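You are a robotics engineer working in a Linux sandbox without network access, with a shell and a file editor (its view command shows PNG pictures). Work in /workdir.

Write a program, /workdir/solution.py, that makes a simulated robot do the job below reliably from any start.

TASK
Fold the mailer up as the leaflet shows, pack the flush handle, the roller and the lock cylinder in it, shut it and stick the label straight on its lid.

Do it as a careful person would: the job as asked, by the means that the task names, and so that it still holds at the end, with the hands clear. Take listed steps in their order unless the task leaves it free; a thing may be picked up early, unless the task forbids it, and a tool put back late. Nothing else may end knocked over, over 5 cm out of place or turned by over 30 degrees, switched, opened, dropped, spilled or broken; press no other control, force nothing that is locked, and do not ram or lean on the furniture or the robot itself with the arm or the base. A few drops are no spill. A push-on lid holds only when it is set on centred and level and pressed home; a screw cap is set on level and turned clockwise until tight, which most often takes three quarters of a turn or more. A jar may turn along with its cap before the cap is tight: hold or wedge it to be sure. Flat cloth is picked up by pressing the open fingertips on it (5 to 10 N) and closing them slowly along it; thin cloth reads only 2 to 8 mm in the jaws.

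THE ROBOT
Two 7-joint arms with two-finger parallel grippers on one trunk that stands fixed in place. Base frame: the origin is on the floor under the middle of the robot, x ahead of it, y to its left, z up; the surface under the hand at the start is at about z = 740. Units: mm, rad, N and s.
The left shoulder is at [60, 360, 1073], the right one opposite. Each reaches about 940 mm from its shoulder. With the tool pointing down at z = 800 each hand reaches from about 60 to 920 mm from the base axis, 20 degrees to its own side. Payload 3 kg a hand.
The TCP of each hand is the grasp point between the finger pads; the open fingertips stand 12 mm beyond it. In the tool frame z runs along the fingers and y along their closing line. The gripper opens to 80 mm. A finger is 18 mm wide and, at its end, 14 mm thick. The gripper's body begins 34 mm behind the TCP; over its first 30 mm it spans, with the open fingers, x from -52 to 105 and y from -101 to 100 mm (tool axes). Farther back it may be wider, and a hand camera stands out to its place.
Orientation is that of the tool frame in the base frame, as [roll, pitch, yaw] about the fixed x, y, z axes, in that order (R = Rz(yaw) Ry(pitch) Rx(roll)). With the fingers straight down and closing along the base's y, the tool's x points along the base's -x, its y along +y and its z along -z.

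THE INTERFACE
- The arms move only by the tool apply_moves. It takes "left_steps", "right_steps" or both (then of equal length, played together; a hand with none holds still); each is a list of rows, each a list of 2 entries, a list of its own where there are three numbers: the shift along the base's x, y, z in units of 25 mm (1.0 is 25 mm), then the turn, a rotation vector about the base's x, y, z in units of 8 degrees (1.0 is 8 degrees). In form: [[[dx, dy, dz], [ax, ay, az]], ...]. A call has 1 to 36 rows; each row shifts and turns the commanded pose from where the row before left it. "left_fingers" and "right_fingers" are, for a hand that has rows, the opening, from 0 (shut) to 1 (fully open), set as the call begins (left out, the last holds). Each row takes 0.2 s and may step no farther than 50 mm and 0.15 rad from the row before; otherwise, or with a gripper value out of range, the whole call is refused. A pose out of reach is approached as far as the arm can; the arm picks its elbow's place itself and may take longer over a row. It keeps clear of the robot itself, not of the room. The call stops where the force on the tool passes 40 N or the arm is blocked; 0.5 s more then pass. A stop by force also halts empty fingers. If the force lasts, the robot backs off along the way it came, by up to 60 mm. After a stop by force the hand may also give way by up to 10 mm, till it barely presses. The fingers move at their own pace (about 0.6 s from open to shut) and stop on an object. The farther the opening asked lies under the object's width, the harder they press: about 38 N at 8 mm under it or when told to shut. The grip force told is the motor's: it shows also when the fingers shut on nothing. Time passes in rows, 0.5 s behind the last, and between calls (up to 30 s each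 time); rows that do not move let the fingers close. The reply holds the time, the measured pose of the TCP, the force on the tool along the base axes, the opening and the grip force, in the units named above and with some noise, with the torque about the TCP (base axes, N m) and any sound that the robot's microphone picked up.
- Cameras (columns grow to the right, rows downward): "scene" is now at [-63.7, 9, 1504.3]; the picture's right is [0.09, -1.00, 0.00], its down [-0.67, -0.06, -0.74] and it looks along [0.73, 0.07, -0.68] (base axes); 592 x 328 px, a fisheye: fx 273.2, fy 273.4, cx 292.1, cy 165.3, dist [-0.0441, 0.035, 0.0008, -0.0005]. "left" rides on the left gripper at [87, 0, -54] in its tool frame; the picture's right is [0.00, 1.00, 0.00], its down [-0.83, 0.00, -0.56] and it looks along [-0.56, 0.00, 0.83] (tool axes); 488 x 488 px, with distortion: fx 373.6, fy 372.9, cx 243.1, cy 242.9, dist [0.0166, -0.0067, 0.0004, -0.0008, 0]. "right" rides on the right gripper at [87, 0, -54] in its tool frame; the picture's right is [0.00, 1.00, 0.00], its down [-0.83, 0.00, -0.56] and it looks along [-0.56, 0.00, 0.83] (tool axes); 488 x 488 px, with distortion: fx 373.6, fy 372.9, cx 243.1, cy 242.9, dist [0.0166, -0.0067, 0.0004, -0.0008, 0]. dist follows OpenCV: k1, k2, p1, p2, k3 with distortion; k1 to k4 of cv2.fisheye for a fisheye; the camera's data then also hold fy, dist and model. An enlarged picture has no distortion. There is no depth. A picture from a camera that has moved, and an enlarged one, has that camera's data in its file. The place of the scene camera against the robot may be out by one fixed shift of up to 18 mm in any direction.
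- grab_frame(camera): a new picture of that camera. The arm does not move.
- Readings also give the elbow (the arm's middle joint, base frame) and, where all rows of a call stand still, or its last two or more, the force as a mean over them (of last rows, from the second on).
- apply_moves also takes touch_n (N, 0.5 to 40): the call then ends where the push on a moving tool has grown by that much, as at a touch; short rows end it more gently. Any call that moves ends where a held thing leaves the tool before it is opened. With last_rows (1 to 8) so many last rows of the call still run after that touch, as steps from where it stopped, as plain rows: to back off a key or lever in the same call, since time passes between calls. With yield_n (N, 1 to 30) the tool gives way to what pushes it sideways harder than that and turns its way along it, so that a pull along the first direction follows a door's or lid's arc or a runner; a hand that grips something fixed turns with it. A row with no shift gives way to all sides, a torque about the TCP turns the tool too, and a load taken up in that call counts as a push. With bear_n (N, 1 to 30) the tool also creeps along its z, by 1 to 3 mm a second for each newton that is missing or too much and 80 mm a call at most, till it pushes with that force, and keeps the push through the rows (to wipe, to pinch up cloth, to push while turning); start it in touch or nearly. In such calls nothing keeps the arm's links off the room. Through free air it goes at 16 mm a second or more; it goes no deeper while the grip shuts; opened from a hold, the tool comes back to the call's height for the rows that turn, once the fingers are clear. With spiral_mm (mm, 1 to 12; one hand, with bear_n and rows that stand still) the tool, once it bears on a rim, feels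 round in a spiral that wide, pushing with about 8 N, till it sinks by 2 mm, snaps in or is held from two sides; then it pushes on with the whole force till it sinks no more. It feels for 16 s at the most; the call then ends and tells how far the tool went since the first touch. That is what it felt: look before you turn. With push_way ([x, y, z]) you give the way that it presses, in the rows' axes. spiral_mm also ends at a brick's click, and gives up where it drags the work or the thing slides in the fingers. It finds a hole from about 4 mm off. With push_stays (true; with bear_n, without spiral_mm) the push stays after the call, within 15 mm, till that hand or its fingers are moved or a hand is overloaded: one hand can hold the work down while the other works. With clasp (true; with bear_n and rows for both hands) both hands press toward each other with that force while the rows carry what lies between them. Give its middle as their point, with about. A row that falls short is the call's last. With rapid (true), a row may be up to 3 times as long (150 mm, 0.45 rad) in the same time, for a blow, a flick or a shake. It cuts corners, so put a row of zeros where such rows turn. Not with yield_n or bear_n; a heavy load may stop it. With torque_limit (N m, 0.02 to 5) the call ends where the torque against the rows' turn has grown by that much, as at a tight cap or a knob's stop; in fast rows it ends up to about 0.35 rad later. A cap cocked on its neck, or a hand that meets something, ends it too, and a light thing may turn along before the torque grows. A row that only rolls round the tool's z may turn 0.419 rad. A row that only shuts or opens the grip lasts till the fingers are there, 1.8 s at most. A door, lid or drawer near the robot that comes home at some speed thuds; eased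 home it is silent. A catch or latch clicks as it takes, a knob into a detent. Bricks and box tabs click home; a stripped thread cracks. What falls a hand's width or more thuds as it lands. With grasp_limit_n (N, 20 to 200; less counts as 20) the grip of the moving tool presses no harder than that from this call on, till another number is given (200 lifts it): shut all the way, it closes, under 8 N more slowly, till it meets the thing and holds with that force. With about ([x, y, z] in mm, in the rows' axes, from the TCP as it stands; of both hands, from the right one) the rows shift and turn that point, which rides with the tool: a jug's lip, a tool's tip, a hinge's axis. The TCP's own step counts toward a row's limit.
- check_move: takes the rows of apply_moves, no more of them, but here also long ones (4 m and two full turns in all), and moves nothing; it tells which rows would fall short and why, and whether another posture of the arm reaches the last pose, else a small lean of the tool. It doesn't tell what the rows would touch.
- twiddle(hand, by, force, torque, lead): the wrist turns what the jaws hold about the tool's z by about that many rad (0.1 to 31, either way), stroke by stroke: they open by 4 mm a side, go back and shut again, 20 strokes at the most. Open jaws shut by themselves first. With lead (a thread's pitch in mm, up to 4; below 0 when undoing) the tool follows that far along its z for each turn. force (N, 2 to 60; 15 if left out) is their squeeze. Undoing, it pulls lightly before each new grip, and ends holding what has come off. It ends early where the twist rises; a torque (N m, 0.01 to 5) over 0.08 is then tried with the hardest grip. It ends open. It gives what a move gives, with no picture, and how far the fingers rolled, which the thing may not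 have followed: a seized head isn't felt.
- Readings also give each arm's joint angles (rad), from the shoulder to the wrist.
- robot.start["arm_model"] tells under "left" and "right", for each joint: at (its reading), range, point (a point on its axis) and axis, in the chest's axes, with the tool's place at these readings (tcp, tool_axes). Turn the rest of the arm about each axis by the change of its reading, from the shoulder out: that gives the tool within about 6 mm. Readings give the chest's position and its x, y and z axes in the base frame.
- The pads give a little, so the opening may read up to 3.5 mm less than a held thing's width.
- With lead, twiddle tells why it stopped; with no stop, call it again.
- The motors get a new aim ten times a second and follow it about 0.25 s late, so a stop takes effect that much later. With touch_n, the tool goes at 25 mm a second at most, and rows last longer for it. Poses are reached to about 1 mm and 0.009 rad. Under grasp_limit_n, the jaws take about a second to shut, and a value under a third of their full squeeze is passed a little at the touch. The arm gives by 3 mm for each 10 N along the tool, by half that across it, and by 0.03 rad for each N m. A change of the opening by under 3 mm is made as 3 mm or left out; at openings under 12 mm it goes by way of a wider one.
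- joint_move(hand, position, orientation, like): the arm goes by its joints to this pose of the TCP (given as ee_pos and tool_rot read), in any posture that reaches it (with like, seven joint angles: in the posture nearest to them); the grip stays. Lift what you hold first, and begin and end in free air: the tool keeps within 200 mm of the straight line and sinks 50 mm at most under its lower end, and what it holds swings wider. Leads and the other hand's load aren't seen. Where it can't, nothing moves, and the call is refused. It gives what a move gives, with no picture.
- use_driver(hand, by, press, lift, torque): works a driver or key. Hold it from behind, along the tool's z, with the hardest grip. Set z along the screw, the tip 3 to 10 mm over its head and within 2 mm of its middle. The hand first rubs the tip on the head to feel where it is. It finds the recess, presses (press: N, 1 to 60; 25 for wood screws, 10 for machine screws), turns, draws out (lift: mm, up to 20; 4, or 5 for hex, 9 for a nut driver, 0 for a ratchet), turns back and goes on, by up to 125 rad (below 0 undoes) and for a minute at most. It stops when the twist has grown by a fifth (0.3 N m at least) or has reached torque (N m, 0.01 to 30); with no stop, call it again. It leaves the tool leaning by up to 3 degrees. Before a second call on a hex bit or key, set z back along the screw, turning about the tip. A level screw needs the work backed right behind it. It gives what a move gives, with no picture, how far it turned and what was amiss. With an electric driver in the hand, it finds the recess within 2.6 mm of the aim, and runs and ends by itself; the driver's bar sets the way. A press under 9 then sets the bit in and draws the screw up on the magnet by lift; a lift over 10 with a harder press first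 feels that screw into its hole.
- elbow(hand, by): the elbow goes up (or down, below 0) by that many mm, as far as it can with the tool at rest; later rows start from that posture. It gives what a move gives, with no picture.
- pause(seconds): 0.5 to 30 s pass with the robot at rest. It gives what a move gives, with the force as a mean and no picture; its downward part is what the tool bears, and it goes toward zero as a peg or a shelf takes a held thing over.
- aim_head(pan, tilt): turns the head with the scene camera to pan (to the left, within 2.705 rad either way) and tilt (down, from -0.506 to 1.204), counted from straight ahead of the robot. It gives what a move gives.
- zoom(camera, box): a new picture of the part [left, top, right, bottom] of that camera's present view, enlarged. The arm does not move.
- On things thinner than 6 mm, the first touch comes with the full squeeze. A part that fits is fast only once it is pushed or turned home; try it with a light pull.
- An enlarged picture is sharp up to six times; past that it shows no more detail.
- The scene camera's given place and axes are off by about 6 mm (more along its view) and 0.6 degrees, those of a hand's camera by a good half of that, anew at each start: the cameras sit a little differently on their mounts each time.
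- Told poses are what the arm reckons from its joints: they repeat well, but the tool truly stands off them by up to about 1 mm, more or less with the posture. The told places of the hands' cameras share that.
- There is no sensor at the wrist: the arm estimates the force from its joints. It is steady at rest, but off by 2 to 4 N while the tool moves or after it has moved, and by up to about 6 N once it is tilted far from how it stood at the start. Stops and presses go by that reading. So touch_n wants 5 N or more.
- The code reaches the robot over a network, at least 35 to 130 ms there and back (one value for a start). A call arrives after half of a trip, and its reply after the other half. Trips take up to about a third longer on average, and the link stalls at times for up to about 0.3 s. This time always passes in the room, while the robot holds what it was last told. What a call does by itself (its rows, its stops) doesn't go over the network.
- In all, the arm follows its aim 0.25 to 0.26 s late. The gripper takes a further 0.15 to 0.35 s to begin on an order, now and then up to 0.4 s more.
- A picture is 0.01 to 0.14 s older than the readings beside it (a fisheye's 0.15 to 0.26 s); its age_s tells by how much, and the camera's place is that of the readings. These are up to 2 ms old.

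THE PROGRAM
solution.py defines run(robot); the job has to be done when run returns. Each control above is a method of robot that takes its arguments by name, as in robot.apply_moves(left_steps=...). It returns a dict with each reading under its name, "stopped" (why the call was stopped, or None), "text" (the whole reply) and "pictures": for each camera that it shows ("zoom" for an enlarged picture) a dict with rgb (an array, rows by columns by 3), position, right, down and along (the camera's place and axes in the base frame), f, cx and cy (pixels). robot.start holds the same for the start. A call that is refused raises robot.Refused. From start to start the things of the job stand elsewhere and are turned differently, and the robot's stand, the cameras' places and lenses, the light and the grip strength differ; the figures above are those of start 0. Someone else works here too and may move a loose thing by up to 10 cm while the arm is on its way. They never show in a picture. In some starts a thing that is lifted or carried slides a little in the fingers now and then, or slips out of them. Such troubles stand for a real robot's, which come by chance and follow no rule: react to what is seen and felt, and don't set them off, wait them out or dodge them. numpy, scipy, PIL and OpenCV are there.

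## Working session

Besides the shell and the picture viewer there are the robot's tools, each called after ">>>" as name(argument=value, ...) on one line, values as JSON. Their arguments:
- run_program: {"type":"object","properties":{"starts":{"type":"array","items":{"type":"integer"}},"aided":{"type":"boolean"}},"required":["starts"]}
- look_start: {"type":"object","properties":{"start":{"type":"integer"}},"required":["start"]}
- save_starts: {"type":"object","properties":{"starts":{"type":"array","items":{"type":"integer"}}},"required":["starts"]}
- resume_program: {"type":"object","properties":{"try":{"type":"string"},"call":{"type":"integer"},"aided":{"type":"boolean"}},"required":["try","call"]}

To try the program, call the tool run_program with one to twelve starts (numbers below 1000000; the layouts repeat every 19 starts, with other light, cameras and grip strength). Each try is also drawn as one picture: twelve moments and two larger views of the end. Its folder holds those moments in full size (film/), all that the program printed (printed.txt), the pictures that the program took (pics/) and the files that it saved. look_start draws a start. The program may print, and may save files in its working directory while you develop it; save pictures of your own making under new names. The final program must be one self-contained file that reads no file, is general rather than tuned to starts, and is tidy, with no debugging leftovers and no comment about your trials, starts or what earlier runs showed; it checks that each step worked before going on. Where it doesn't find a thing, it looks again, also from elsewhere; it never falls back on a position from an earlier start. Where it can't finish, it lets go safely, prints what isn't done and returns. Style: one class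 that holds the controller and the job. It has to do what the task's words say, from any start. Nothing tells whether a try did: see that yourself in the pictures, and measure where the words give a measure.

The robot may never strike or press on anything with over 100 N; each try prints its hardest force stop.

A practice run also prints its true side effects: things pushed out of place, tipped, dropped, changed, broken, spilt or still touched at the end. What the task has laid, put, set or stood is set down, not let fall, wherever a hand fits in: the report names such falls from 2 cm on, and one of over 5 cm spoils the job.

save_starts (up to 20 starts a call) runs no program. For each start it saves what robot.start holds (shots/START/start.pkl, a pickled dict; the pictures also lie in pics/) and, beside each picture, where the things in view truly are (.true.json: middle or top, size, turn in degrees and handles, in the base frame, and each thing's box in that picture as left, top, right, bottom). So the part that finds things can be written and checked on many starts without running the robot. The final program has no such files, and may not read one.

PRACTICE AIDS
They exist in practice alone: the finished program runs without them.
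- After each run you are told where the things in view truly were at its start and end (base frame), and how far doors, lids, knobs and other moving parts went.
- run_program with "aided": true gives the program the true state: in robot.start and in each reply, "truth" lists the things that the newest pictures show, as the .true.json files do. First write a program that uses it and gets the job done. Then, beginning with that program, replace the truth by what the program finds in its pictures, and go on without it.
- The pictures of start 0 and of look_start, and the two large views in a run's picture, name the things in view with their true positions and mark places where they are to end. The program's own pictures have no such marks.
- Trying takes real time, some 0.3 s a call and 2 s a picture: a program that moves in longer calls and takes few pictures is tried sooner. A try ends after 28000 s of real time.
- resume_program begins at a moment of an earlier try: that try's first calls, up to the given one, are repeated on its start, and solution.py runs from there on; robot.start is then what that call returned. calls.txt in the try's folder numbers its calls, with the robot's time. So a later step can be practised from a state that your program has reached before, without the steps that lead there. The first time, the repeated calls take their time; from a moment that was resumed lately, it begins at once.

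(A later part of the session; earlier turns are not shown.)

```bash
cd /workdir; cat src/c_see.py src/d_things.py
```

```text
    # ---- pictures

    def picture(self, camera, around=None):
        """A new picture of a camera; with around, one enlarged to hold these points."""
        if around is None:
            view = dict(self.robot.grab_frame(camera=camera)['pictures'][camera])
        else:
            pixels = project(self.corrected(self.overview), around)[0].reshape(-1, 2)
            height, width = self.overview['rgb'].shape[:2]
            low = np.clip(pixels.min(0), 0, (width - 40, height - 40))
            high = np.clip(pixels.max(0), low + 39, (width - 1, height - 1))
            reply = self.robot.zoom(camera=camera, box=[int(v) for v in (*low, *high)])
            view = dict(reply['pictures']['zoom'])
        return self.prepare(view, camera)

    def prepare(self, view, camera):
        view['camera'] = camera
        view['axes'] = np.stack([view['right'], view['down'], view['along']], 1).astype(float)
        view['position'] = np.array(view['position'], float)
        view['chroma'] = chroma(view['rgb'])
        view['hidden'] = self.robot_mask(view)
        return view

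    def corrected(self, view, state=None):
        """A picture's camera with the error of its mount taken out."""
        error = [(state or self.state)[view['camera'], i] for i in range(6)]
        twist = Rotation.from_rotvec(error[3:], degrees=True).as_matrix()
        return {**view, 'position': view['position'] + view['axes'] @ error[:3],
                'axes': view['axes'] @ twist}

    def robot_mask(self, view):
        """The pixels that the arms and hands may cover."""
        camera = self.corrected(view)
        parts = []
        for hand in HANDS:
            position, rot = self.measured(hand)
            boxes = hand_boxes(self.reading[hand + '_opening'])
            own = hand == view['camera']
            parts += [position + rot.apply(corners(vec(*low) - 2, vec(*high) + 2))
                      for low, high in (boxes[:4] if own else boxes)]
            if not own:
                _, _, rates, joints = self.arm_pose(hand, self.joints(hand))
                shoulder, upper, elbow, wrist = joints[[0, 2, 3, 5]]
                bend, forearm, flex = rates[3:, 3:6].T
                links = [(shoulder, upper, 75), (elbow - 60 * bend, elbow + 60 * bend, 68), (elbow, wrist, 66),
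                         (wrist + 340 * forearm, wrist, 68), (wrist + 78 * SIDE[hand] * flex, wrist + 200 * forearm, 62),
                         (wrist, position - rot.apply([0, 0, 207]), 60),
                         (*position - rot.apply([[0, 0, 240], [0, 0, 130]]), 56)]
                parts += [np.concatenate([start + BALL * radius, end + BALL * radius]) for start, end, radius in links]
        mask = np.zeros(view['rgb'].shape[:2], np.uint8)
        for part in parts:
            pixels, depth = project(camera, part)
            if depth.min() > 10:
                fill(mask, pixels, convex=True)
        return mask > 0

    def cardness(self, view):
        """1 where a picture has the colour of card, 0 for the table's, else not a number."""
        if 'card' not in view:
            tint = view['chroma'][..., :2] - self.table_tint[view['camera']]
            level = (tint @ CARD_TINT / (CARD_TINT @ CARD_TINT)).astype(np.float32)
            vivid = cv2.morphologyEx(np.uint8(level > 2.8), cv2.MORPH_OPEN, np.ones((5, 5)))
            unknown = view['hidden'] | (cv2.dilate(vivid, np.ones((7, 7))) > 0)
            view['card'] = np.where(unknown, np.nan, np.clip(level, 0, 1)).astype(np.float32)
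        return view['card']

    def from_above(self, view, image, grid, height=0.0, outside=0.0):
        """An image as it falls on the points (rows, columns, 2) of a level plane."""
        points = np.dstack([grid, np.full(grid.shape[:2], TABLE + height)])
        pixels, depth = project(self.corrected(view), points)
        pixels[depth < 10] = -10
        return sample(image, pixels, outside)

    def learn_tint(self, view):
        """Take the table's colour in this camera from the two commonest colours on it."""
        colours = self.from_above(view, view['chroma'], MAP, outside=np.nan)
        seen = self.from_above(view, np.uint8(~view['hidden']), MAP) > 0
        colours = colours[seen & np.isfinite(colours).all(-1)]
        bins = np.arange(-0.3, 0.6, 0.01)
        counts = cv2.GaussianBlur(np.histogram2d(*colours[:, :2].T, [bins, bins])[0], (0, 0), 1.2)
        both = counts * np.roll(counts, -np.round(CARD_TINT / 0.01).astype(int), (0, 1))
        tint = bins[list(np.unravel_index(both.argmax(), both.shape))] + 0.005
        table = colours[np.linalg.norm(colours[:, :2] - tint, axis=1) < 0.03]
        self.table_tint[view['camera']] = np.median(table[:, :2], 0)
        self.table_light[view['camera']] = np.median(table[:, 2])

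    # ---- the mailer in pictures

    def mailer_points(self):
        frames = panel_frames(self.state)
        return np.concatenate([panel_points(frames, name, panel[3]) for name, panel in PANELS.items()])

    @staticmethod
    def silhouette(camera, frames):
        mask = np.zeros(camera['rgb'].shape[:2], np.uint8)
        for name, panel in PANELS.items():
            faces = [panel_points(frames, name, panel[3], face) for face in (-1, 1)]
            pixels, depth = project(camera, np.concatenate(faces))
            if depth.min() > 10:
                fill(mask, pixels, convex=True)
        return mask

    def learn_backdrop(self, view):
        """Note what looks like card or its cuts, but isn't, in an enlarged picture of the head's."""
        mailer = cv2.dilate(self.silhouette(self.corrected(view), panel_frames(self.state)), np.ones((15, 15)))
        lookalike = ((self.cardness(view) > 0.5) | (self.darkness(view) > 0.2)) & (mailer == 0)
        self.backdrop = cv2.dilate(np.uint8(lookalike), np.ones((3, 3))), homography(view)

    def mailer_picture(self, margin=35):
        view = self.picture('scene', self.mailer_points()[:, None] + corners((-margin, -margin, 0), (margin, margin, 0)))
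        if self.backdrop:
            mask, to_pixels = self.backdrop
            view['hidden'] |= cv2.warpPerspective(mask, homography(view) @ np.linalg.inv(to_pixels),
                                                  view['hidden'].shape[::-1]) > 0
        return view

    def search_mailer(self, view, yaws):
        """Find the mailer anywhere on the table; returns whether it was found."""
        card = np.nan_to_num(2 * self.from_above(view, self.cardness(view), MAP, outside=np.nan) - 1)
        half = 100
        card = np.pad(card, half).astype(np.float32)
        eye = self.corrected(view)['position']
        best = (-np.inf, None, None)
        for yaw in yaws:
            frames = panel_frames({**self.state, 'yaw': yaw})
            shape = np.zeros((2 * half + 1,) * 2, np.uint8)
            for name, panel in PANELS.items():
                points = panel_points(frames, name, panel[3]) - eye
                points = eye + points * (TABLE - eye[2]) / points[:, 2:]
                fill(shape, (points[:, 1::-1] - (self.state['y'], self.state['x'])) / CELL + half)
            rim = cv2.dilate(shape, np.ones((7, 7))) - shape
            template = (shape.astype(np.float32) - rim) / float(shape.sum() + rim.sum())
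            _, score, _, (column, row) = cv2.minMaxLoc(cv2.matchTemplate(card, template, cv2.TM_CCORR))
            if score > best[0]:
                best = (score, MAP[row, column], yaw)
        if best[0] > 0.3:
            self.state.update(x=float(best[1][0]), y=float(best[1][1]), yaw=wrap(best[2]))
        return best[0] > 0.5

    def darkness(self, view):
        """How much each pixel lies on a thin dark line, as the card's flutes are where cut."""
        if 'dark' not in view:
            dip = cv2.morphologyEx(view['chroma'][..., 2], cv2.MORPH_BLACKHAT, np.ones((9, 9)))
            dip = cv2.GaussianBlur(np.clip((dip - 0.08) / 0.4, 0, 1), (0, 0), 1)
            view['dark'] = np.where(view['hidden'], np.nan, dip).astype(np.float32)
        return view['dark']

    @staticmethod
    def flutes_in_sight(eye, frames):
        """Which rim points lie on cuts across the flutes that face the eye, unhidden by any panel."""
        points = rim_points(frames)
        rays = eye - points
        facing = ((rim_points(frames, 0, RIM_OUTS) - points) * rays).sum(1) / np.linalg.norm(rays, axis=1)
        rows = np.flatnonzero(CUT & (np.abs(RIM_OUTS[:, 1]) > 0.6) & (facing > 0.4))
        for name, (rot, shift) in frames.items():
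            start, ray = (points[rows] - shift) @ rot, rays[rows] @ rot
            share = -start[:, 2] / (ray[:, 2] + 1e-9)
            hit = (start + share[:, None] * ray)[:, :2]
            rows = rows[~((share > 0.004) & inside(PANELS[name][3], hit, -2))]
        return rows

    def match_edges(self, view, state, reach, skip):
        """Pair points of the mailer's silhouette and of its dark cuts with such edges near them."""
        camera, frames = self.corrected(view, state), panel_frames(state)
        (inner, depth), (outer, _), (ahead, _) = (
            project(camera, rim_points(frames, *values)) for values in ((1,), (-1,), (1, RIM_OUTS[:, ::-1] * (1, -1))))
        across = (ahead - inner)[:, ::-1] * (1, -1)
        across /= np.linalg.norm(across, axis=1, keepdims=True) + 1e-9
        rows, normal = np.tile(np.arange(len(inner)), 2), np.concatenate([across, -across])
        face = np.where(((inner - outer)[rows] * normal).sum(1) > 0, 1, -1)
        pixel = np.where(face[:, None] > 0, inner[rows], outer[rows])
        beyond = sample(self.silhouette(camera, frames), pixel[:, None] + normal[:, None] * vec(2.5, 4.5)[:, None], 1)
        cuts = self.flutes_in_sight(camera['position'], frames) if view['camera'] == 'scene' else rows[:0]
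        keep = (beyond.max(1) == 0) & (depth[rows] > 30)
        rows, normal, face, pixel = (np.concatenate([values[keep], more]) for values, more in (
            (rows, cuts), (normal, across[cuts]), (face, 0 * cuts), (pixel, (inner + outer)[cuts] / 2)))
        if not len(rows):
            return None
        scale = camera['f'] / depth[rows]
        span = int(np.ceil(reach * np.median(scale))) + 1
        offsets = np.arange(-span, span + 1.0)
        line = pixel[:, None] + normal[:, None] * offsets[:, None]
        fall = sum(weight * sign * sample(self.cardness(view), line - normal[:, None] * sign * k, np.nan)
                   for k, weight in ((1, 0.4), (2, 0.4), (3, 0.2)) for sign in (1, -1))
        along = normal[:, None, ::-1] * (1, -1) * scale[:, None, None]
        dark = sum(sample(self.darkness(view), line + along * k, np.nan) for k in (-2.5, 0, 2.5)) / 2
        strength = np.where(face[:, None] == 0, dark, fall)
        strength[np.isin(RIM_PANELS[rows], list(skip))] = np.nan
        seen = np.isfinite(strength[:, span])
        strength = np.nan_to_num(strength)
        peak = np.clip((strength * (1 - 0.3 * (offsets / span) ** 2)).argmax(1), 1, 2 * span - 1)
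        low, top, high = (strength[np.arange(len(peak)), peak + k] for k in (-1, 0, 1))
        found = (top > 0.4) & (top >= np.maximum(low, high)) & (np.minimum(low, high) > 0)
        shift = offsets[peak] + 0.5 * (high - low) / np.maximum(2 * top - low - high, 1e-3)
        return {'view': view, 'rows': rows[found], 'face': face[found], 'seen': seen.sum(),
                'normal': normal[found] / scale[found, None], 'pixel': (pixel + normal * shift[:, None])[found]}

    def edge_errors(self, matches, state):
        """How far, in mm, each matched point lies off its edge."""
        frames, errors = panel_frames(state), []
        middle = rim_points(frames)
        inward = rim_points(frames, 1) - middle
        for match in matches:
            points = middle[match['rows']] + inward[match['rows']] * match['face'][:, None]
            pixels = project(self.corrected(match['view'], state), points)[0]
            errors.append(((pixels - match['pixel']) * match['normal']).sum(1))
        return np.concatenate(errors)

    def fit(self, views, doubt, reaches, skip=()):
        """Fit the values named in doubt (name: likely error) to the edges in some pictures.

        The panels in skip don't count. Returns the share of the edges in sight that were met.
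        """
        keys, spread = list(doubt), np.array(list(doubt.values()), float)
        state, change = dict(self.state), np.zeros(len(keys))

        def changed(by):
            return {**self.state, **{k: self.state[k] + v for k, v in zip(keys, by * spread)}}

        for reach in reaches:
            matches = [m for m in (self.match_edges(view, state, reach, skip) for view in views) if m]
            if sum(len(m['rows']) for m in matches) < 10:
                return 0.0
            errors = self.edge_errors(matches, state)
            slopes = np.stack([(self.edge_errors(matches, changed(change + step)) - errors) / 0.01
                               for step in 0.01 * np.eye(len(keys))], 1)
            step = np.zeros(len(keys))
            for width in np.geomspace(reach, reach / 4, 6):
                weights = 0.5 / (1 + ((errors + slopes @ step) / width) ** 2) ** 2
                information = slopes.T @ (slopes * weights[:, None]) + np.eye(len(keys))
                step = -np.linalg.solve(information, slopes.T @ (weights * errors) + change)
            change = change + step
            state = changed(change)
        self.state = state
        return (np.abs(errors + slopes @ step) < 1.8).sum() / max(sum(m['seen'] for m in matches), 1)

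    def agreement(self, view, state):
        """How well a picture bears out a state, as an area in square mm."""
        camera, frames = self.corrected(view), panel_frames(state)
        pixels, depth = project(camera, rim_points(frames))
        card = np.nansum(2 * self.cardness(view)[self.silhouette(camera, frames) > 0] - 1)
        pixels = pixels[self.flutes_in_sight(camera['position'], frames)]
        pixels = pixels[np.unique(pixels // 4, axis=0, return_index=True)[1]]
        dark = np.nansum(np.minimum(sample(self.darkness(view), pixels[None], np.nan), 0.5) - 0.25) if len(pixels) else 0
        return card * (depth.mean() / camera['f']) ** 2 + 120 * dark

    def scan(self, views, name):
        """Try all angles of a crease, and take another if the pictures clearly ask for it."""
        now = self.state[name]
        least, most = {'lid': (-99, 93), 'right front ear': (-75, 110)}.get(name, (-3, 110))
        angles = [now, *np.arange(least, most, 3.0)]
        self.state[name] = max(angles, key=lambda angle: -abs(angle - now) - 60 * (angle != now) + sum(
            self.agreement(view, {**self.state, name: angle}) for view in views))

    def measure(self, views, changed=()):
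        """Fit the mailer to some pictures; the creases named as changed may stand at any angle.

        Returns the share of the edges in sight that were met.
        """
        place = {'x': 5, 'y': 5, 'yaw': 2}
        moved = set(changed)
        for name in CREASES:
            if PANELS[name][0] in moved:
                moved.add(name)
        self.fit(views, place, (10, 5), moved)
        for name in changed:
            self.scan(views, name)
        creases = {name: 6 if name in changed else 3 for name in CREASES if name not in self.locked}
        return self.fit(views, {**place, **creases}, (6, 3, 2))

    # ---- the other things in pictures

    def looks_like(self, view, name):
        """How much each pixel has the colour of an item or of the label, from 0 to 1."""
        red, yellow = np.moveaxis(view['chroma'][..., :2] - self.table_tint[view['camera']], -1, 0)
        light = view['chroma'][..., 2] - self.table_light[view['camera']]

        def over(values, level, softness=0.1):
            return np.clip(0.5 + (values - level) / (2 * softness), 0, 1)

        if name == 'roller':
            match = over(red, 0.34) * over(yellow, 0.3)
        elif name == 'lock cylinder':
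            match = over(yellow, 0.36) * over(-red, -0.36)
        elif name == 'flush handle':
            grey = over(-yellow, 0.08, 0.03) * over(-light, 0.0)
            match = np.maximum(over(-light, 0.65, 0.25) * over(-yellow, -0.25), grey)
            match = np.maximum(match, over(red, 0.5) * over(-yellow, -0.3))
        elif name == 'header':
            match = over(-yellow, 0.5, 0.15)
        else:
            match = np.maximum(over(-yellow, 0.5, 0.15), over(light, 0.18))
        return match.astype(np.float32)

    @staticmethod
    def placed(points, place):
        """Points of a thing's own frame in the base frame, for its place (x, y, yaw)."""
        return turn('z', place[2]).apply(points) + (place[0], place[1], TABLE)

    def search_patch(self, view, image, patches, height, allowed):
        """The best place for a pattern of level rectangles (x0, y0, x1, y1, weight) in an image."""
        image = np.where(view['hidden'], 0, 2 * image - 1).astype(np.float32)
        half = 24
        plan = np.pad(self.from_above(view, cv2.GaussianBlur(image, (0, 0), 1), MAP, height), half)
        best = (-np.inf, None)
        for yaw in range(0, 360, 6):
            template = np.zeros((2 * half + 1,) * 2, np.float32)
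            for x0, y0, x1, y1, weight in patches:
                points = turn('z', yaw).apply([(x0, y0, 0), (x1, y0, 0), (x1, y1, 0), (x0, y1, 0)])
                area = np.zeros(template.shape, np.uint8)
                fill(area, points[:, 1::-1] / CELL + half)
                template[area > 0] = weight
            scores = cv2.matchTemplate(plan, template / np.abs(template).sum(), cv2.TM_CCORR)
            _, score, _, (column, row) = cv2.minMaxLoc(scores, np.uint8(allowed))
            if score > best[0]:
                best = (score, vec(*MAP[row, column], yaw))
        return best

    def fit_outline(self, view, image, shape, guess, spread):
        """Fit the outline of shape(values), a convex set of points, to a bright patch.

        Returns the values and the contrast along the outline, which is 1 at best.
        """
        camera = self.corrected(view)
        image = np.where(view['hidden'], np.nan, image).astype(np.float32)
        scale = camera['f'] / max(project(camera, shape(guess))[1].mean(), 30)

        def contrast(values, width):
            hull = cv2.convexHull(project(camera, shape(values))[0].astype(np.float32))[:, 0]
            sides = np.roll(hull, -1, 0) - hull
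            lengths = np.linalg.norm(sides, axis=1)
            inward = sides[:, ::-1] * (-1, 1) / (lengths[:, None] + 1e-9)
            points = hull[:, None] + sides[:, None] * np.linspace(0.03, 0.97, 20)[:, None]
            steps = [sample(image, points + inward[:, None] * depth, np.nan)
                     - sample(image, points - inward[:, None] * depth, np.nan)
                     for depth in width * vec(0.25, 0.6, 1)]
            return np.nan_to_num(np.mean(steps, 0)).mean(1) @ lengths / lengths.sum()

        values = np.array(guess, float)
        for width, share in ((max(6 * scale, 4), 1), (max(2 * scale, 2.5), 0.3)):
            simplex = np.vstack([values, values + np.diag(spread) * share])
            result = minimize(lambda v: -contrast(v, width), values, method='Nelder-Mead',
                              options={'initial_simplex': simplex, 'xatol': 0.05, 'fatol': 1e-3})
            values = result.x
        return values, -result.fun

    def find_item(self, view, name, allowed, floor=0.0):
        """The place (x, y, yaw) of an item in a picture, or None."""
        length, width, height = ITEMS[name]
        image = self.looks_like(view, name)
        size = int(view['f'] / np.linalg.norm(view['position'] - (*self.items.get(name, (480, 0))[:2], TABLE)) * 11)
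        image = cv2.morphologyEx(image, cv2.MORPH_CLOSE, cv2.getStructuringElement(cv2.MORPH_ELLIPSE, (size | 1,) * 2))
        x, y = length / 2, width / 2
        patches = [(-x - 16, -y - 16, x + 16, y + 16, -1), (-x - 4, -y - 4, x + 4, y + 4, 0), (-x, -y, x, y, 2)]
        score, guess = self.search_patch(view, image, patches, floor + height / 2, allowed)
        if score < 0.45:
            return None
        box = corners((-x, -y, floor), (x, y, floor + height))
        place, contrast = self.fit_outline(view, image, lambda v: self.placed(box, v), guess, (3, 3, 4))
        return place if contrast > 0.3 else None

    def find_label(self, view, height, allowed=ANYWHERE):
        """The place of the label where it lies level at a height, or None."""
        x, y = LABEL[0] / 2, LABEL[1] / 2
        paper = cv2.morphologyEx(self.looks_like(view, 'label'), cv2.MORPH_CLOSE, np.ones((7, 7)))
        header = self.looks_like(view, 'header')
        score, guess = self.search_patch(
            view, paper, [(-x - 12, -y - 12, x + 12, y + 12, -2), (-x, -y, x, y, 1)], height, allowed)
        if score < 0.45:
            return None
        strip = np.array([[(u, y - 7, height) for u in np.linspace(-30, 30, 13)]])
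        camera = self.corrected(view)
        guess = max((guess + (0, 0, half) for half in (0, 180)),
                    key=lambda v: sample(header, project(camera, self.placed(strip[0], v))[0][None]).mean())
        sheet = corners((-x, -y, height), (x, y, height))
        place, contrast = self.fit_outline(view, paper, lambda v: self.placed(sheet, v), guess, (3, 3, 4))
        return place if contrast > 0.4 else None

    def map_table(self, view):
        """Find the table's near edge, and how far each spot is from things that must stay."""
        red, yellow, light = np.moveaxis(self.from_above(view, view['chroma'], MAP, outside=np.nan), -1, 0)
        rows, columns = MAP[:, 0, 0], MAP[0, :, 1]
        profile = np.nanmedian(np.nan_to_num(light[:, np.abs(columns - self.state['y']) < 450]), 1)
        rise = np.roll(profile, -3) - np.roll(profile, 1)
        rise[(rows < rows[4]) | (rows > self.state['x'])] = 0
        strong = np.flatnonzero(rise > min(0.2, 0.5 * rise.max()))
        self.edge = rows[strong[-1]] + CELL
        tint = np.dstack([red, yellow]) - self.table_tint['scene']
        level = np.clip(tint @ CARD_TINT / (CARD_TINT @ CARD_TINT), 0, 1.3)
        odd = np.linalg.norm(tint - level[..., None] * CARD_TINT, axis=-1)
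        free = np.uint8((odd < 0.05) & (np.abs(light - self.table_light['scene'] + 0.1) < 0.5))
        for name, place in self.items.items():
            x, y = ITEMS[name][0] / 2 + 25, ITEMS[name][1] / 2 + 25
            self.paint(free, self.placed(corners((-x, -y, 0), (x, y, 0)), place))
        self.paint(free, self.placed(BLANK * 1.03, [self.state[k] for k in ('x', 'y', 'yaw')]))
        free = cv2.morphologyEx(free, cv2.MORPH_CLOSE, np.ones((2, 2)))
        free[rows < self.edge + 12] = 0
        free = cv2.morphologyEx(free, cv2.MORPH_OPEN, np.ones((5, 5)))
        labels = cv2.connectedComponents(free, connectivity=4)[1]
        self.table = labels == np.bincount(labels[free > 0]).argmax()
        clear = np.uint8(self.table | (rows < self.edge + 24)[:, None])
        seam = np.flatnonzero(self.table.sum(0) > 40)[-1]
        wider = clear.copy()
        wider[:, seam - 4:seam + 9] = 1
        self.room, self.head_room = (
            CELL * (cv2.distanceTransform(area, cv2.DIST_L2, 5) - cv2.distanceTransform(1 - area, cv2.DIST_L2, 5))
            for area in (clear, wider))

    @staticmethod
    def cells(points):
        return (np.asarray(points)[..., 1::-1] - MAP[0, 0, ::-1]) / CELL

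    def paint(self, mask, points):
        """Paint the hull of some points of the base frame into a mask of the table."""
        fill(mask, self.cells(points), convex=True)

    def least(self, field, points):
        """The least value that a map of the table has at some points."""
        return float(sample(field, self.cells(points).reshape(1, -1, 2)).min())
```

```bash
cd /workdir; cat src/e_open.py
```

```text
    # ---- taking stock

    def view_from(self, hand, target, rot, distance):
        """A picture by a hand's camera that looks at a point from a distance."""
        self.travel({hand: at(target, rot, CAMERA_PLACE + distance * CAMERA_VIEW)})
        return self.picture(hand)

    def survey(self):
        """Find the flat blank, and measure on it how the three cameras sit on their mounts."""
        mounts = {(hand, i): 3.5 if i < 3 else 0.35 for hand in HANDS for i in range(6)}
        head = {('scene', i): 20 if i < 3 else 0.8 for i in range(6)}
        place = {'x': 10, 'y': 10, 'yaw': 4}
        self.state.update(dict.fromkeys([*mounts, *head], 0.0))
        self.take(self.robot.aim_head(pan=-0.1, tilt=0.95))
        self.park(*HANDS)
        self.overview = self.picture('scene')
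        self.learn_tint(self.overview)
        found = self.search_mailer(self.overview, range(0, 360, 5))
        views = []
        for hand in HANDS:
            for roll in (-55, 55):
                self.work_in(*self.placed([0, 50, 0], self.mailer_place())[:2], -90)
                views.append(self.view_from(hand, (0, 0, 0), turn('z', roll * SIDE[hand]) * turn('x', -20) * ACROSS, 420))
                if roll < 0:
                    self.learn_tint(views[-1])
                    found = self.search_mailer(views[-1], self.state['yaw'] + (vec(-4, 0, 4) if found else np.arange(0, 360, 5)))
            self.park(hand)
        self.fit(views, {**place, **mounts}, (14, 8, 4, 2))
        true = dict(self.state)
        views.append(self.mailer_picture(70))
        self.search_mailer(views[-1], [true['yaw']])
        shift = vec(true['x'] - self.state['x'], true['y'] - self.state['y'], 0) @ views[-1]['axes']
        self.state = {**true, **{('scene', i): shift[i] for i in range(3)}}
        self.fit(views[-1:], head, (14, 8, 4))
        self.fit(views, {**place, **mounts, **head}, (3, 2, 2))
        if min(self.fit([view], {'x': 0.1}, (3,)) for view in views) < 0.6:
            raise Trouble('the pictures do not agree on the blank')
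        self.learn_backdrop(self.table_picture())

    def look(self, changed=(), more=()):
        """Measure where the mailer is and how it is folded, with more pictures if there are any."""
        before = dict(self.state)
        if self.measure([self.mailer_picture(), *more], changed) < 0.62:
            self.search_mailer(self.mailer_picture(160), before['yaw'] + np.arange(-45, 46, 3))
            self.state.update({name: before[name] for name in CREASES})
            if self.measure([self.mailer_picture(), *more], changed) < 0.45:
                self.state = before
                raise Trouble('the mailer does not look as it should')
        self.work_on_mailer()

    def unmoved(self):
        """Whether the mailer is where it was, as far as a new picture shows it."""
        before, place = dict(self.state), self.mailer_place()
        view = self.mailer_picture()
        pixels = project(self.corrected(view), rim_points(panel_frames(self.state)))[0]
        if sample(np.uint8(view['hidden']), pixels[None]).mean() > 0.8:
            return True
        share = self.fit([view], {'x': 5, 'y': 5, 'yaw': 2}, (10, 5, 3))
        drift = apart(self.mailer_place(), place)
        self.state = before
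        return share > 0.55 and drift < 5

    def approach(self, paths, jaws=None):
        """Travel to the mailer; unless another hand holds it, see that it is still there."""
        self.travel(paths, jaws)
        if all(hand in paths or self.parked(hand) for hand in HANDS) and not self.unmoved():
            place = self.mailer_place()
            self.park(*paths)
            self.look()
            if apart(self.mailer_place(), place) > 15:
                raise Trouble('the mailer has been moved')
            self.travel(paths)

    def table_picture(self):
        return self.picture('scene', corners((220, -620, TABLE), (840, 440, TABLE)))

    def seek(self, name, find, hand):
        """Look for a thing with the head's camera, then with a hand's from several places."""
        self.park(*HANDS)
        place = find(self.table_picture())
        for x, y in ((450, 320), (680, 320), (500, 0)):
            if place is None:
                point, rot = self.to_work((vec(x, -SIDE[hand] * y, TABLE), turn('y', 20) * NEUTRAL))
                place = find(self.view_from(hand, point, rot, 420))
                self.park(hand)
        if place is None:
            raise Trouble(f'the {name} is not in sight')
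        return place

    def seek_label(self):
        self.label = self.seek('label', partial(self.find_label, height=LABEL_HEIGHT), 'right')

    def seek_item(self, name):
        self.items[name] = self.seek(name, partial(self.find_item, name=name, allowed=self.open_ground()), 'left')

    def find_things(self):
        """Find the label and the items, and map the free part of the table."""
        self.seek_label()
        self.overview = self.picture('scene')
        self.map_table(self.overview)
        for name in ITEMS:
            self.seek_item(name)
        self.map_table(self.overview)

    def open_ground(self):
        """The spots where an item may lie: on the table or in small gaps of its free part."""
        ground = np.uint8(self.room > -22) & (MAP[..., 0] > self.edge)
        feeder = np.zeros(ground.shape, np.uint8)
        self.paint(feeder, self.placed(corners((-70, -55, 0), (70, 110, 0)), self.label))
        return ground & (1 - feeder)

    # ---- making room

    def make_room(self):
        """Clear the blank's way, and turn it so that its lid points away from the robot."""
        self.find_things()
        way, self.work = self.plan_places()
        self.clear_way(way, self.work)
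        self.slide_blank(way)
        if apart(self.mailer_place(), way[-1]) > 20:
            raise Trouble('the blank did not get to its place')

    def hand_room(self, pose):
        """How far a hand that works low down keeps from the things that must stay."""
        position, rot = pose
        return self.least(self.head_room, position + rot.apply(HAND_POINTS))

    def best_place(self, places, needs, cost):
        """Of places for the mailer, a cheap one that leaves room for it and the hands."""
        def worth(place):
            room = min(self.least(self.room, self.placed(BLANK_POINTS, place)),
                       self.least(self.head_room, self.placed(needs, place)))
            return 20 * min(room, 10) - cost(place)
        return max(places, key=worth)

    def plan_places(self):
        """Choose where the first fold is made, where the rest, and the blank's way there."""
        start = self.mailer_place()
        front = self.edge + 84
        places = [vec(x, y, -90) for x in np.arange(front, max(front, 475) + 1, 10) for y in range(-200, 141, 10)]
        work = self.best_place(places, WORK_LANES, lambda p: abs(p[0] - 470) + 0.5 * abs(p[1] + 30))
        places = [vec(max(work[0] + dx, front), y, yaw) for dx in (-40, 0, 40) for y in range(-160, 171, 10)
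                  for yaw in range(-120, -59, 10)]
        if abs(wrap(start[2] + 90)) < 30 and start[0] > work[0] - 45:
            places.append(start)
        stage = self.best_place(places, SQUEEZE_LANES, lambda p: 0.5 * (
            np.linalg.norm(p[:2] - work[:2]) + 3 * abs(p[2] + 90) + 120 * (p is not start)))
        if stage is start:
            return [start], work
        first, last = (vec(*self.placed(PIVOT, place)[:2], place[2]) for place in (start, stage))
        last[2] = first[2] + wrap(last[2] - first[2])
        vias = [first[:2] + (dx, dy) for dx in range(-120, 121, 20) for dy in range(-120, 161, 20)]
        ways = [[first, last]] + [[first, vec(*via, first[2]), vec(*via, last[2]), last]
                                  for via in vias if via[0] > self.edge + 130]

        def worth(way):
            room = np.array([self.least(self.room, self.placed(BLANK_POINTS, p)) for p in self.along(way)])
            length = np.linalg.norm(np.diff(way, axis=0)[:, :2], axis=1).sum()
            return 20 * min(room.min(), room[0], 14) + 20 * np.minimum(room, 14).mean() - 0.3 * length

        return self.along(max(ways, key=worth)), work

    def along(self, way):
        """The places of the blank as its pivot goes through some places, in short steps."""
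        steps = [way[0]]
        for start, end in zip(way, way[1:]):
            count = int(np.ceil(max(np.linalg.norm((end - start)[:2]) / 20, abs(end[2] - start[2]) / 5)))
            steps += list(np.linspace(start, end, count + 1)[1:])
        return [vec(*self.placed(-PIVOT, step)[:2], step[2]) for step in steps]

    def grasps(self, name, place):
        """The two ways to take an item that lies at a place, as poses of the base frame."""
        _, lengthwise, offset = GRIPS[name]
        poses = []
        for half in (0, 180):
            camera = turn('z', place[2] + half + 90 * lengthwise).apply([1, 0, 0])
            poses.append(at(vec(*place[:2], TABLE + 5) + offset * camera, axes([0, 0, -1], camera)))
        return sorted(poses, key=lambda pose: pose[1].apply([1, 0, 0]) @ vec(1, -0.4, 0))

    def finger_room(self, name, pose):
        """How far the open fingers keep from the other items when they take one."""
        half = min(GRIPS[name][0] + 16, 80) / 2
        fingers = pose[0] + pose[1].apply([(x, s * y, 0) for x in (-10, 0, 10)
                                          for y in (half, half + 8, half + 16) for s in (-1, 1)])
        gaps = [100.0]
        for other, place in self.items.items():
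            if other != name:
                local = turn('z', -place[2]).apply(fingers - (*place[:2], 0))[:, :2]
                gaps.append((np.abs(local) - item_extent(other)).max(1).min())
        return min(gaps)

    def clear_way(self, way, work):
        """Move aside the items that lie where the blank or the hands will pass."""
        taken = np.zeros(MAP.shape[:2], np.uint8)
        for place in way + list(np.linspace(way[-1], vec(*work[:2], way[-1][2] + wrap(work[2] - way[-1][2])), 6)):
            self.paint(taken, self.placed(BLANK, place))
        self.paint(taken, self.placed(corners((-295, -25, 0), (295, 25, 0)), way[-1]))
        self.paint(taken, self.placed(corners((-300, -45, 0), (300, 30, 0)), work))
        self.paint(taken, self.placed(corners((-215, 0, 0), (215, 190, 0)), work))
        apart = CELL * cv2.distanceTransform(1 - taken, cv2.DIST_L2, 5)

        def distance(field, name, place):
            x, y = item_extent(name)
            return self.least(field, self.placed([(u, v, 0) for u in (-x, 0, x) for v in (-y, y)], place))

        def ease(name, place):
            return max(min(self.finger_room(name, pose), self.hand_room(pose))
                       for pose in self.grasps(name, place))

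        def worth(name, place):
            if min(distance(apart, name, place), distance(self.room, name, place) + 6) < 14:
                return -np.inf
            x, y = item_extent(name)
            others = [np.linalg.norm(self.placed([(u, 0, 0) for u in (-x, 0, x)], place)[:, None]
                                     - self.placed([(u * item_extent(n)[0], 0, 0) for u in (-1, 0, 1)], p), axis=-1).min()
                      for n, p in self.items.items() if n != name]
            stretch = np.linalg.norm(place[:2] - (60, 360))
            return (8 * min(ease(name, place), 12) + 8 * min(*others, 75) + 3 * min(distance(apart, name, place), 30)
                    - 3 * max(380 - stretch, stretch - 660, 0) - 0.2 * np.linalg.norm(place[:2] - self.items[name][:2]))

        for _ in range(2 * len(ITEMS)):
            blocking = [name for name, place in self.items.items() if distance(apart, name, place) < 10]
            if not blocking:
                return
            name = max(blocking, key=lambda n: min(ease(n, self.items[n]), 10) + 0.01 * self.items[n][0])
            spots = [vec(x, y, yaw) for x in np.arange(self.edge + 40, 800, 20)
                     for y in np.arange(work[1], 460, 15) for yaw in range(0, 180, 30)]
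            self.set_aside(name, max(spots, key=lambda spot: worth(name, spot)))
        raise Trouble('items are still in the way of the blank')

    def locate(self, name):
        """Find an item anew with the left hand's camera; returns how far off it was."""
        before = self.items[name]
        near = np.linalg.norm(MAP - before[:2], axis=-1) < 130
        place = self.find_item(self.picture('left'), name, near & self.open_ground())
        if place is None:
            self.seek_item(name)
            return np.inf
        self.items[name] = place
        return max(np.linalg.norm((place - before)[:2]), abs(wrap((place - before)[2], 180)))

    def pick(self, name, onward):
        """Take an item off the table with the left hand, which then is to go on along a path."""
        width = GRIPS[name][0]
        opening = min(width + 16, 80)

        def path(pose):
            return [shifted(pose, dz=100), pose, *onward(pose)]

        def nearest():
            return min(map(self.to_work, self.grasps(name, self.items[name])),
                       key=lambda pose: (pose[1] * self.now('left')[1].inv()).magnitude())

        for _ in range(6):
            grasp = max(self.grasps(name, self.items[name]), key=lambda pose: (
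                min(self.finger_room(name, pose), self.hand_room(pose), 2)
                + 10 * self.best_ease('left', path(self.to_work(pose)))))
            self.travel({'left': path(self.to_work(grasp))}, {'left': opening})
            if self.locate(name) > 15:
                continue
            self.move({'left': shifted(nearest(), dz=40)})
            if self.locate(name) > 5:
                continue
            pose = nearest()
            self.move({'left': shifted(pose, dz=18)}, step=20)
            if self.move({'left': pose}, step=8, strict=False):
                self.move(jaws={'left': 0}, wait=3)
                if abs(self.opening('left') - width) < 3 or abs(self.opening('left') - 2 * item_extent(name)[1]) < 9:
                    self.taken = pose
                    return self.carry([shifted(pose, dz=30)], 15)
            self.let_go('left', opening, 60)
        raise Trouble(f'the {name} could not be taken')

    def carry(self, path, step=25):
        self.move({'left': path}, step=step, spin=0.1)
        if self.opening('left') < 10:
            raise Trouble('the item slipped out of the fingers')

    def set_down(self, pose):
        """Lower the item in hand until it is there or touches something."""
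        self.move({'left': pose}, step=8, strict=False, touch_n=12)
        if self.now('left')[0][2] > pose[0][2] + 22:
            raise Trouble('something is in the way of the item')
        self.taken = None

    def set_aside(self, name, spot):
        def onward(pose):
            goals = [goal for goal in self.grasps(name, spot)
                     if min(self.finger_room(name, goal), self.hand_room(goal)) > 2] or self.grasps(name, spot)
            goal = self.to_work(goals[0])
            return self.route(shifted(pose, dz=30), shifted(goal, dz=30), 30)

        self.pick(name, onward)
        path = onward(self.taken)
        self.carry(path)
        self.set_down(shifted(path[-1], dz=-29))
        self.items[name] = spot
        self.let_go('left', min(GRIPS[name][0] + 16, 80), 95)
        self.locate(name)

    def cage_pose(self, place, corner, roll, gap=0.0, dz=1.2):
        """Shut fingertips in a corner between an ear and a side flap of the blank at a place."""
        half = (14, 9) if roll % 180 == 0 else (9, 14)
        point = (corner[0] * (156 + half[0] + gap), corner[1] * (57.5 + half[1] + gap), dz)
        return self.seen_from(place, at(point, turn('z', roll) * ACROSS))

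    def cages(self, way):
        """Ways to hold the blank by two opposite corners and how far each takes it, the best first."""
        options = []
        for corner in itertools.product((-1, 1), repeat=2):
            line = np.degrees(np.arctan2(70 * corner[1], 168 * corner[0]))
            places = list(itertools.takewhile(lambda place: abs(wrap(place[2] + line - 90)) < 73, way))
            grips, eases = {}, {}
            for hand, own in zip(HANDS, (corner, (-corner[0], -corner[1]))):
                eases[hand] = np.zeros((4, len(places)))
                grips[hand] = [(own, roll) for roll in (0, 90, 180, 270)]
                for row, grip in zip(eases[hand], grips[hand]):
                    path = list(itertools.takewhile(lambda pose: self.hand_room(self.to_base(pose)) > 4,
                                                    (self.cage_pose(place, *grip) for place in places)))
                    if len(path) > 1:
                        row[:len(path)] = np.max([self.eases(hand, path, posture) for posture in POSTURES[:4]], 0)
            for last in range(1, len(places)):
                ease = min(*(eases[hand][:, last].max() for hand in HANDS), 0.85)
                if ease > 0.25 and (last % 3 == 0 or last == len(places) - 1):
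                    options.append((last / (len(way) - 1) + 0.3 * (last == len(way) - 1) + 2 * ease, last,
                                    {hand: grips[hand][eases[hand][:, last].argmax()] for hand in HANDS}))
        return [option[1:] for option in sorted(options, key=lambda option: -option[0])]

    def slide_blank(self, way):
        """Slide the flat blank along its way, caught between the fingertips of both hands."""
        def poses(places, gap, dz=1.2):
            return {hand: [self.cage_pose(place, *grips[hand], gap, dz) for place in places] for hand in HANDS}

        self.park(*HANDS)
        self.look()
        while len(way) > 1:
            if apart(self.mailer_place(), way[0]) > 25:
                raise Trouble('the blank is off its way')
            way = [self.mailer_place(), *way[1:]]
            for last, grips in self.cages(way)[:8]:
                paths = {hand: poses(way[:1], 6, 60)[hand] + poses(way[:last + 1], 0)[hand] for hand in HANDS}
                if all(self.suit(*pair) for pair in paths.items()) and self.can_reach(paths):
                    break
            else:
                raise Trouble('the hands cannot get round the blank')
            self.approach(paths, dict.fromkeys(HANDS, 0))
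            self.move(poses([self.mailer_place()], 6, 10), step=20)
            self.move(poses([self.mailer_place()], 6), step=4)
            self.move(poses([self.mailer_place()], 2), step=4)
            self.move(poses(way[1:last + 1], 2), step=10, spin=0.06, wait=1)
            way = way[last:]
            self.move(poses(way[:1], 7), step=4)
            self.move(poses(way[:1], 7, 60), step=20)
            self.state.update(x=way[0][0], y=way[0][1], yaw=wrap(way[0][2]))
            self.park(*HANDS)
            self.look()
```

```bash
cd /workdir; cat src/f_fold.py
```

```text
    # ---- folding the tray

    def pinch(self, hand, path, opening=36, distance=70):
        """Come at a panel along the fingers and shut them on it, at the first pose of a path."""
        path = listed(path)
        self.approach({hand: [back(path[0], distance), *path]}, {hand: opening})
        self.move({hand: path[0]}, step=20)
        self.move(jaws={hand: 0}, wait=2)
        self.check_grip(hand)

    def check_grip(self, *hands):
        if not all(0.8 < self.opening(hand) < 9 for hand in hands):
            raise Trouble('the card is not in the fingers')

    def overbend(self, hand, there, home, hold, opening=36, distance=70):
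        """Pinch a panel, bend it too far, hold it so for some rows, and lead it to where it rests."""
        self.pinch(hand, there + home, opening, distance)
        self.move({hand: there[1:]}, wait=hold)
        self.check_grip(hand)
        self.move({hand: home}, wait=1)
        self.let_go(hand, 28, distance)

    def raise_flap(self, hand, name):
        """Bend up one of two opposite flaps.

        The back of a finger presses on the flap's edge and lifts it by friction, while the other
        hand stems against the push: at the other flap's edge, or holding it if it stands already.
        """
        length, y, top, opening, last_tilt, lean = FLAPS[name]
        crease, other = PANELS[f'right {name}'][1][0], OTHER[hand]
        lean_rot = turn('x', -lean) * ACROSS
        flat = self.state[f'{other} {name}'] < 45

        def finger(side, x, z, tilt=0):
            s = SIDE[side]
            return at((s * x, y, z + 4), turn('y', s * tilt) * lean_rot,
                      (-5 * np.sign(lean), s * (opening / 2 + 14), 8))

        def overlap(angle):
            return np.interp(angle, (0, 20, 33, 45, 60, 90), (4.2, 3.9, 3.4, 2.3, 1.5, 1))

        def arc(angle):
            if angle < 90:
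                below = np.interp(angle, (0, 20, 33, 45, 60), (-0.7, 0, 3, 8, 11))
                return finger(hand, crease + length * cos(angle) + 1.5 * sin(angle) - overlap(angle),
                              length * sin(angle) - below)
            return finger(hand, crease + (length - 12) * cos(angle) + 1.5 * sin(angle) - 1,
                          1.5 + (length - 12) * sin(angle) - 1.5 * cos(angle), min(angle - 90, last_tilt))

        def brace(by):
            if flat:
                return finger(other, crease + length - by, 0.7)
            return at((SIDE[other] * (crease - by), y + 2, 14), lean_rot)

        start = min(self.state[f'{hand} {name}'], 75) * (self.state[f'{hand} {name}'] > 4)
        near = shifted(arc(start), SIDE[hand] * 11)
        paths = {hand: [shifted(near, dz=11), near, arc(45), arc(top)],
                 other: [shifted(brace(-8), dz=11) if flat else back(brace(0), 60), brace(0)]}
        self.approach(paths, {hand: opening, other: opening if flat else 36})
        self.move({hand: near, other: brace(-7 * flat)}, step=3 if flat else 12)
        if not flat:
            self.move(jaws={other: 0}, wait=2)
            self.check_grip(other)
        for angles, step, wait in (((0,), 3, 1), ((10, 20), 2.5, 0), ((26, 33, 39, 45, 52, 60, 75, 90), 4, 0),
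                                   (np.linspace(90, top, 8)[1:], 8, 50), (np.linspace(top, 100, 5)[1:], 12, 0)):
            angles = np.maximum(angles, start)
            self.move({hand: [arc(angle) for angle in angles], other: [brace(overlap(angle)) for angle in angles]},
                      step=step, wait=wait)
        self.state.update({f'{hand} {name}': 88, **({f'{hand} top': 6} if name == 'inner' else {})})
        self.move({hand: [finger(hand, crease + 12, length), finger(hand, crease + 20, 100)]}, step=12)
        self.let_go(other, max(opening, 24), 70)

    def rock_forward(self):
        """Carry the blank to its place by the inner walls, and press it down on its front wall.

        It is stood on that wall's edge, so that the push goes through the fingers and doesn't
        twist it in them. As it rises it is moved away from the trunk, which would cramp the wrists.
        """
        start, bent = self.mailer_place(), max(self.state['front'], 0)
        work = vec(*self.work[:2], start[2] + wrap(self.work[2] - start[2]))

        def grips(tilt=0.0, slope=0.0, lift=0.0, place=work):
            share = np.interp(tilt, (20, 70), (0, 1))
            shift = (share * np.clip(work[1], -40, 40), share * (max(510, self.edge + 122) - work[0]) - 59 * (1 - cos(slope)),
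                     59 * sin(slope) - 1.5 * (1 - cos(slope)) + lift)
            poses = [shifted(about((vec(s * 175.5, 25, 42), turn('x', -52) * ACROSS), FRONT_CREASE, turn('x', tilt)), *shift)
                     for s in SIDE.values()]
            return [self.seen_from(place, pose) for pose in poses]

        def paths(pairs):
            return dict(zip(HANDS, map(list, zip(*pairs))))

        carry = [grips(lift=4, place=place) for place in np.linspace(start, work, 5)]
        rise = [grips(tilt, max(tilt - bent, 0), 7) for tilt in np.linspace(0, 72, 10)[1:]]
        press = [grips(*angles, -0.5) for angles in np.linspace((72, 72 - bent), (85, 0), 13)]
        home = [grips(tilt, 0, -min(0.5, tilt / 40)) for tilt in np.linspace(85, 0, 18)[1:]]
        above = [back(pose, 45) for pose in grips(place=start)]
        self.approach(paths([above, *carry, *rise, *press, *home]), dict.fromkeys(HANDS, 36))
        self.move(paths([grips(place=start)]), step=20)
        self.move(jaws=dict.fromkeys(HANDS, 0), wait=2)
        self.check_grip(*HANDS)
        self.move(paths(carry), step=20, spin=0.05)
        self.state.update(x=work[0], y=work[1], yaw=wrap(work[2]))
        self.move(paths(rise), step=25)
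        self.move(paths(press), step=6, wait=50)
        self.state['front'] = 47
        self.move(paths(home), step=15, wait=1)
        self.move(jaws=dict.fromkeys(HANDS, 30), wait=2, loose=True)
        self.move(paths([grips(lift=70)]), step=20)

    def bend_front_wall(self):
        """Pinch the front wall by its top edge and bend it inward as far as the hand can go.

        The hand leans toward the trunk at first, which the arm from the far side does best.
        """
        hand = 'left' if self.state['y'] < 0 else 'right'
        x = -SIDE[hand] * np.clip(100 - abs(self.state['y']), 30, 70)

        def pose(angle):
            up = vec(0, -cos(angle), sin(angle))
            return at(FRONT_CREASE + (x, 0, 0) + 40.5 * up, axes(-up, (SIDE[hand], 0, 0)))

        self.overbend(hand, [pose(angle) for angle in np.linspace(max(self.state['front'], 55), 126, 12)],
                      [pose(angle) for angle in np.linspace(126, 76, 8)[1:]], 120, distance=35)
        self.state['front'] = 74

    def hold_handle(self, hand):
        """Hold the blank by an inner wall, in a posture that also suits rolling that side up."""
        s = SIDE[hand]
        self.pinch(hand, [about((vec(s * 175.5, 0, 42), ACROSS), (s * 175.2, 0, 2), turn('y', s * 12)),
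                          (vec(s * 150, -8, 50), turn('y', s * 38) * ACROSS), (vec(s * 104, -8, 36), ACROSS)], 44, 60)
        self.state[f'{hand} inner'] = 72

    def hold_front(self, hand, x=68, z=50, lean=30):
        self.pinch(hand, (vec(SIDE[hand] * x, -57.5, z), turn('y', SIDE[hand] * lean) * ALONG[hand]), 30, 60)

    @staticmethod
    def on_ear(hand, end, wall, ear, height, out, slant, dz=0.0):
        """A pinch on an ear (end -1: front, 1: back) while its wall and it stand at these angles."""
        s = SIDE[hand]
        up, inward = vec(0, end * cos(wall), sin(wall)), vec(0, -end * sin(wall), cos(wall))
        along = cos(ear) * vec(s, 0, 0) + sin(ear) * inward
        return (vec(s * 104.8, end * 56.5, 1.5 + dz) + height * up + out * along,
                axes(-cos(slant) * up - sin(slant) * along, cos(slant) * along - sin(slant) * up))

    def crank_front_wall(self):
        """Turn the right front ear outward, and use it as a crank to overbend the front wall."""
        start = self.state['front'], self.state['right front ear']

        def pose(wall, ear):
            return self.on_ear('right', -1, wall, ear, 44, 34, 23, -1.0 * (wall > start[0] + 5))

        way = [(82, -10), (87, -25), (90, -45), (92, -65), (96, -80), *((wall, -96) for wall in np.linspace(105, 145, 8))]
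        self.overbend('right', [pose(*angles) for angles in [start] + way],
                      [pose(*angles) for angles in way[-2:0:-1] + [(85, 0), (85, 20), (85, 0)]], 80)
        self.state.update({'front': 84, 'right front ear': 0})

    def fold_front_ear(self, hand):
        s, wall = SIDE[hand], self.state['front']
        up, inward = vec(0, -cos(wall), sin(wall)), vec(0, sin(wall), cos(wall))

        def pose(angle):
            along = cos(angle) * vec(s, 0, 0) + sin(angle) * inward
            return at(FRONT_CREASE + (s * 104.8, 0, 0) + 39 * along + 27 * up, axes(-up, along))

        self.overbend(hand, [pose(angle) for angle in np.linspace(self.state[f'{hand} front ear'], 138, 20)],
                      [pose(angle) for angle in np.linspace(138, 80, 9)[1:]], 60, distance=75)
        self.state[f'{hand} front ear'] = 80

    def stand_front_wall(self):
        self.hold_handle('left')
        if self.state['front'] < 80 and self.state['right front ear'] < 30:
            self.crank_front_wall()
            self.park('right')
            self.look(('front', 'right front ear'))
            if self.state['front'] < 79:
                raise Trouble('the front wall does not stand upright')
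        self.fold_front_ear('right')
        self.let_go('left', 44, 60)

    def fold_left_ear(self):
        self.hold_handle('right')
        self.fold_front_ear('left')
        self.let_go('right', 44, 60)

    def raise_back_wall(self):
        """Lift the back wall by its left ear, in two grips; the left hand then holds it upright."""
        def first(wall):
            return self.on_ear('left', 1, wall, self.state['left back ear'], 27, 38, 44, -min(1.5, wall / 13))

        def second(share):
            wall, ear = (self.state[name] + (goal - self.state[name]) * share
                         for name, goal in (('back', 90), ('left back ear', 68)))
            return self.on_ear('left', 1, wall, ear, 35, 43, 10, -5 * min(1, 3 * share))

        if self.state['back'] < 18:
            self.overbend('left', [first(wall) for wall in np.linspace(max(self.state['back'], 0), 58, 9)],
                          [first(wall) for wall in np.linspace(58, 33, 5)[1:]], 40)
            self.state['back'] = 26
            self.park('left')
            self.look(('back',))
        path = [second(share) for share in np.linspace(0, 1, 9)]
        self.pinch('left', path, 36, 60)
        self.move({'left': path[1:]}, wait=2)
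        self.check_grip('left')
        self.state.update({'back': 90, 'left back ear': 68})

    def lift_outer_wall(self, hand):
        """With the inner wall in hand, bend the outer wall up so that a finger fits under it."""
        s = SIDE[hand]

        def pose(wall, handle, pull=0.0):
            x = 108.3 + 59 * cos(wall) + 6.9 * cos(wall + 6) + 40.5 * cos(handle) - pull
            z = 1.5 + 59 * sin(wall) + 6.9 * sin(wall + 6) + 40.5 * sin(handle)
            return vec(s * x, 0, z), turn('y', s * (90 - handle)) * ACROSS

        self.move({hand: [pose(wall, 78 + 0.48 * wall, min(2, wall / 7.5))
                          for wall in np.linspace(0, 50, 9)[1:]]}, wait=20)
        self.check_grip(hand)
        self.move({hand: [pose(wall, 102) for wall in np.linspace(50, 27, 4)[1:]]})
        self.let_go(hand, 50, 60)
        self.state[f'{hand} outer'] = 25

    def roll_side(self, hand):
        """Push the outer wall upright and squeeze the inner one down over the ears till it clicks."""
        s = SIDE[hand]

        def pose(x, z, tilt, opening):
            return at((s * x, -8, z), turn('y', s * tilt) * ACROSS, (0, -s * opening / 2, 12))

        def under(wall):
            if wall < 52:
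                return pose(103.7 + 66 * cos(wall), 66 * sin(wall) - 7.6, 38, 80)
            radius = 56 - (wall - 52) / 7.6
            return pose(108.3 + radius * cos(wall) + 1.5 * sin(wall), 1.5 + radius * sin(wall) - 1.5 * cos(wall), 38, 80)

        start = pose(182, 11, 38, 80)
        above = back(shifted(start, dz=10), 70)
        if self.parked(hand):
            self.travel({hand: [above, start, pose(110, 24, 0, 12)]}, {hand: 80})
        self.move({hand: above}, {hand: 80})
        self.move({hand: [back(shifted(start, dz=5), 20), start]}, step=15)
        self.move({hand: [under(wall) for wall in np.linspace(27, 90, 12)]}, step=8)
        self.move({hand: pose(110.8, 52, 38, 44)}, {hand: 44}, step=6, wait=2, loose=True)
        self.move({hand: [pose(110.8, 52, 15, 44), pose(110.8, 46, 0, 44)]}, step=6, spin=0.08, loose=True)
        self.clicks = 0
        self.state.update({f'{hand} outer': 50, f'{hand} top': 40})
        for opening, z in ((37, 38), (30, 31), (23, 27), (17, 25), (12, 24)):
            self.move({hand: pose(110.3, z, 0, opening)}, {hand: opening}, wait=2, strict=False, loose=True)
        for push, opening in ((20, 12), *((20, 0), (26, 10), (30, 0), (30, 13)) * 3):
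            if self.clicks < 2:
                self.take(self.robot.apply_moves(**{hand + '_steps': [[[0] * 3] * 2] * 10, hand + '_fingers': opening / 80},
                                                 bear_n=push, push_stays=True))
        self.settle(hand)
        if self.clicks:
            self.locked |= {'front', 'back', *(f'{hand} {name}' for name in ('outer', 'top', 'inner', 'front ear', 'back ear'))}
            self.state.update(dict.fromkeys(self.locked, 89.5))
        self.move({hand: shifted(self.now(hand), dz=8)}, {hand: 24}, wait=2, strict=False)
        self.move({hand: shifted(self.now(hand), dz=65)}, step=20, strict=False)
        self.settle(hand)
        if not self.clicks:
            raise Trouble(f'the {hand} wall did not click home')

    def fold_right_side(self):
        flat = self.state['right outer'] < 15
        (self.hold_handle if flat else self.hold_front)('right')
        self.raise_back_wall()
        if flat:
            self.lift_outer_wall('right')
        else:
            self.let_go('right', 24)
            self.park('right')
        self.roll_side('right')
        self.let_go('left', 30, 60)
        self.state['left back ear'] = 80

    def fold_left_side(self):
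        self.hold_front('right')
        if self.state['left outer'] < 15:
            self.hold_handle('left')
            self.lift_outer_wall('left')
        self.roll_side('left')
        self.let_go('right', 24)
        self.move({'left': (vec(-160, -8, 150), turn('y', -20) * ACROSS)})
```

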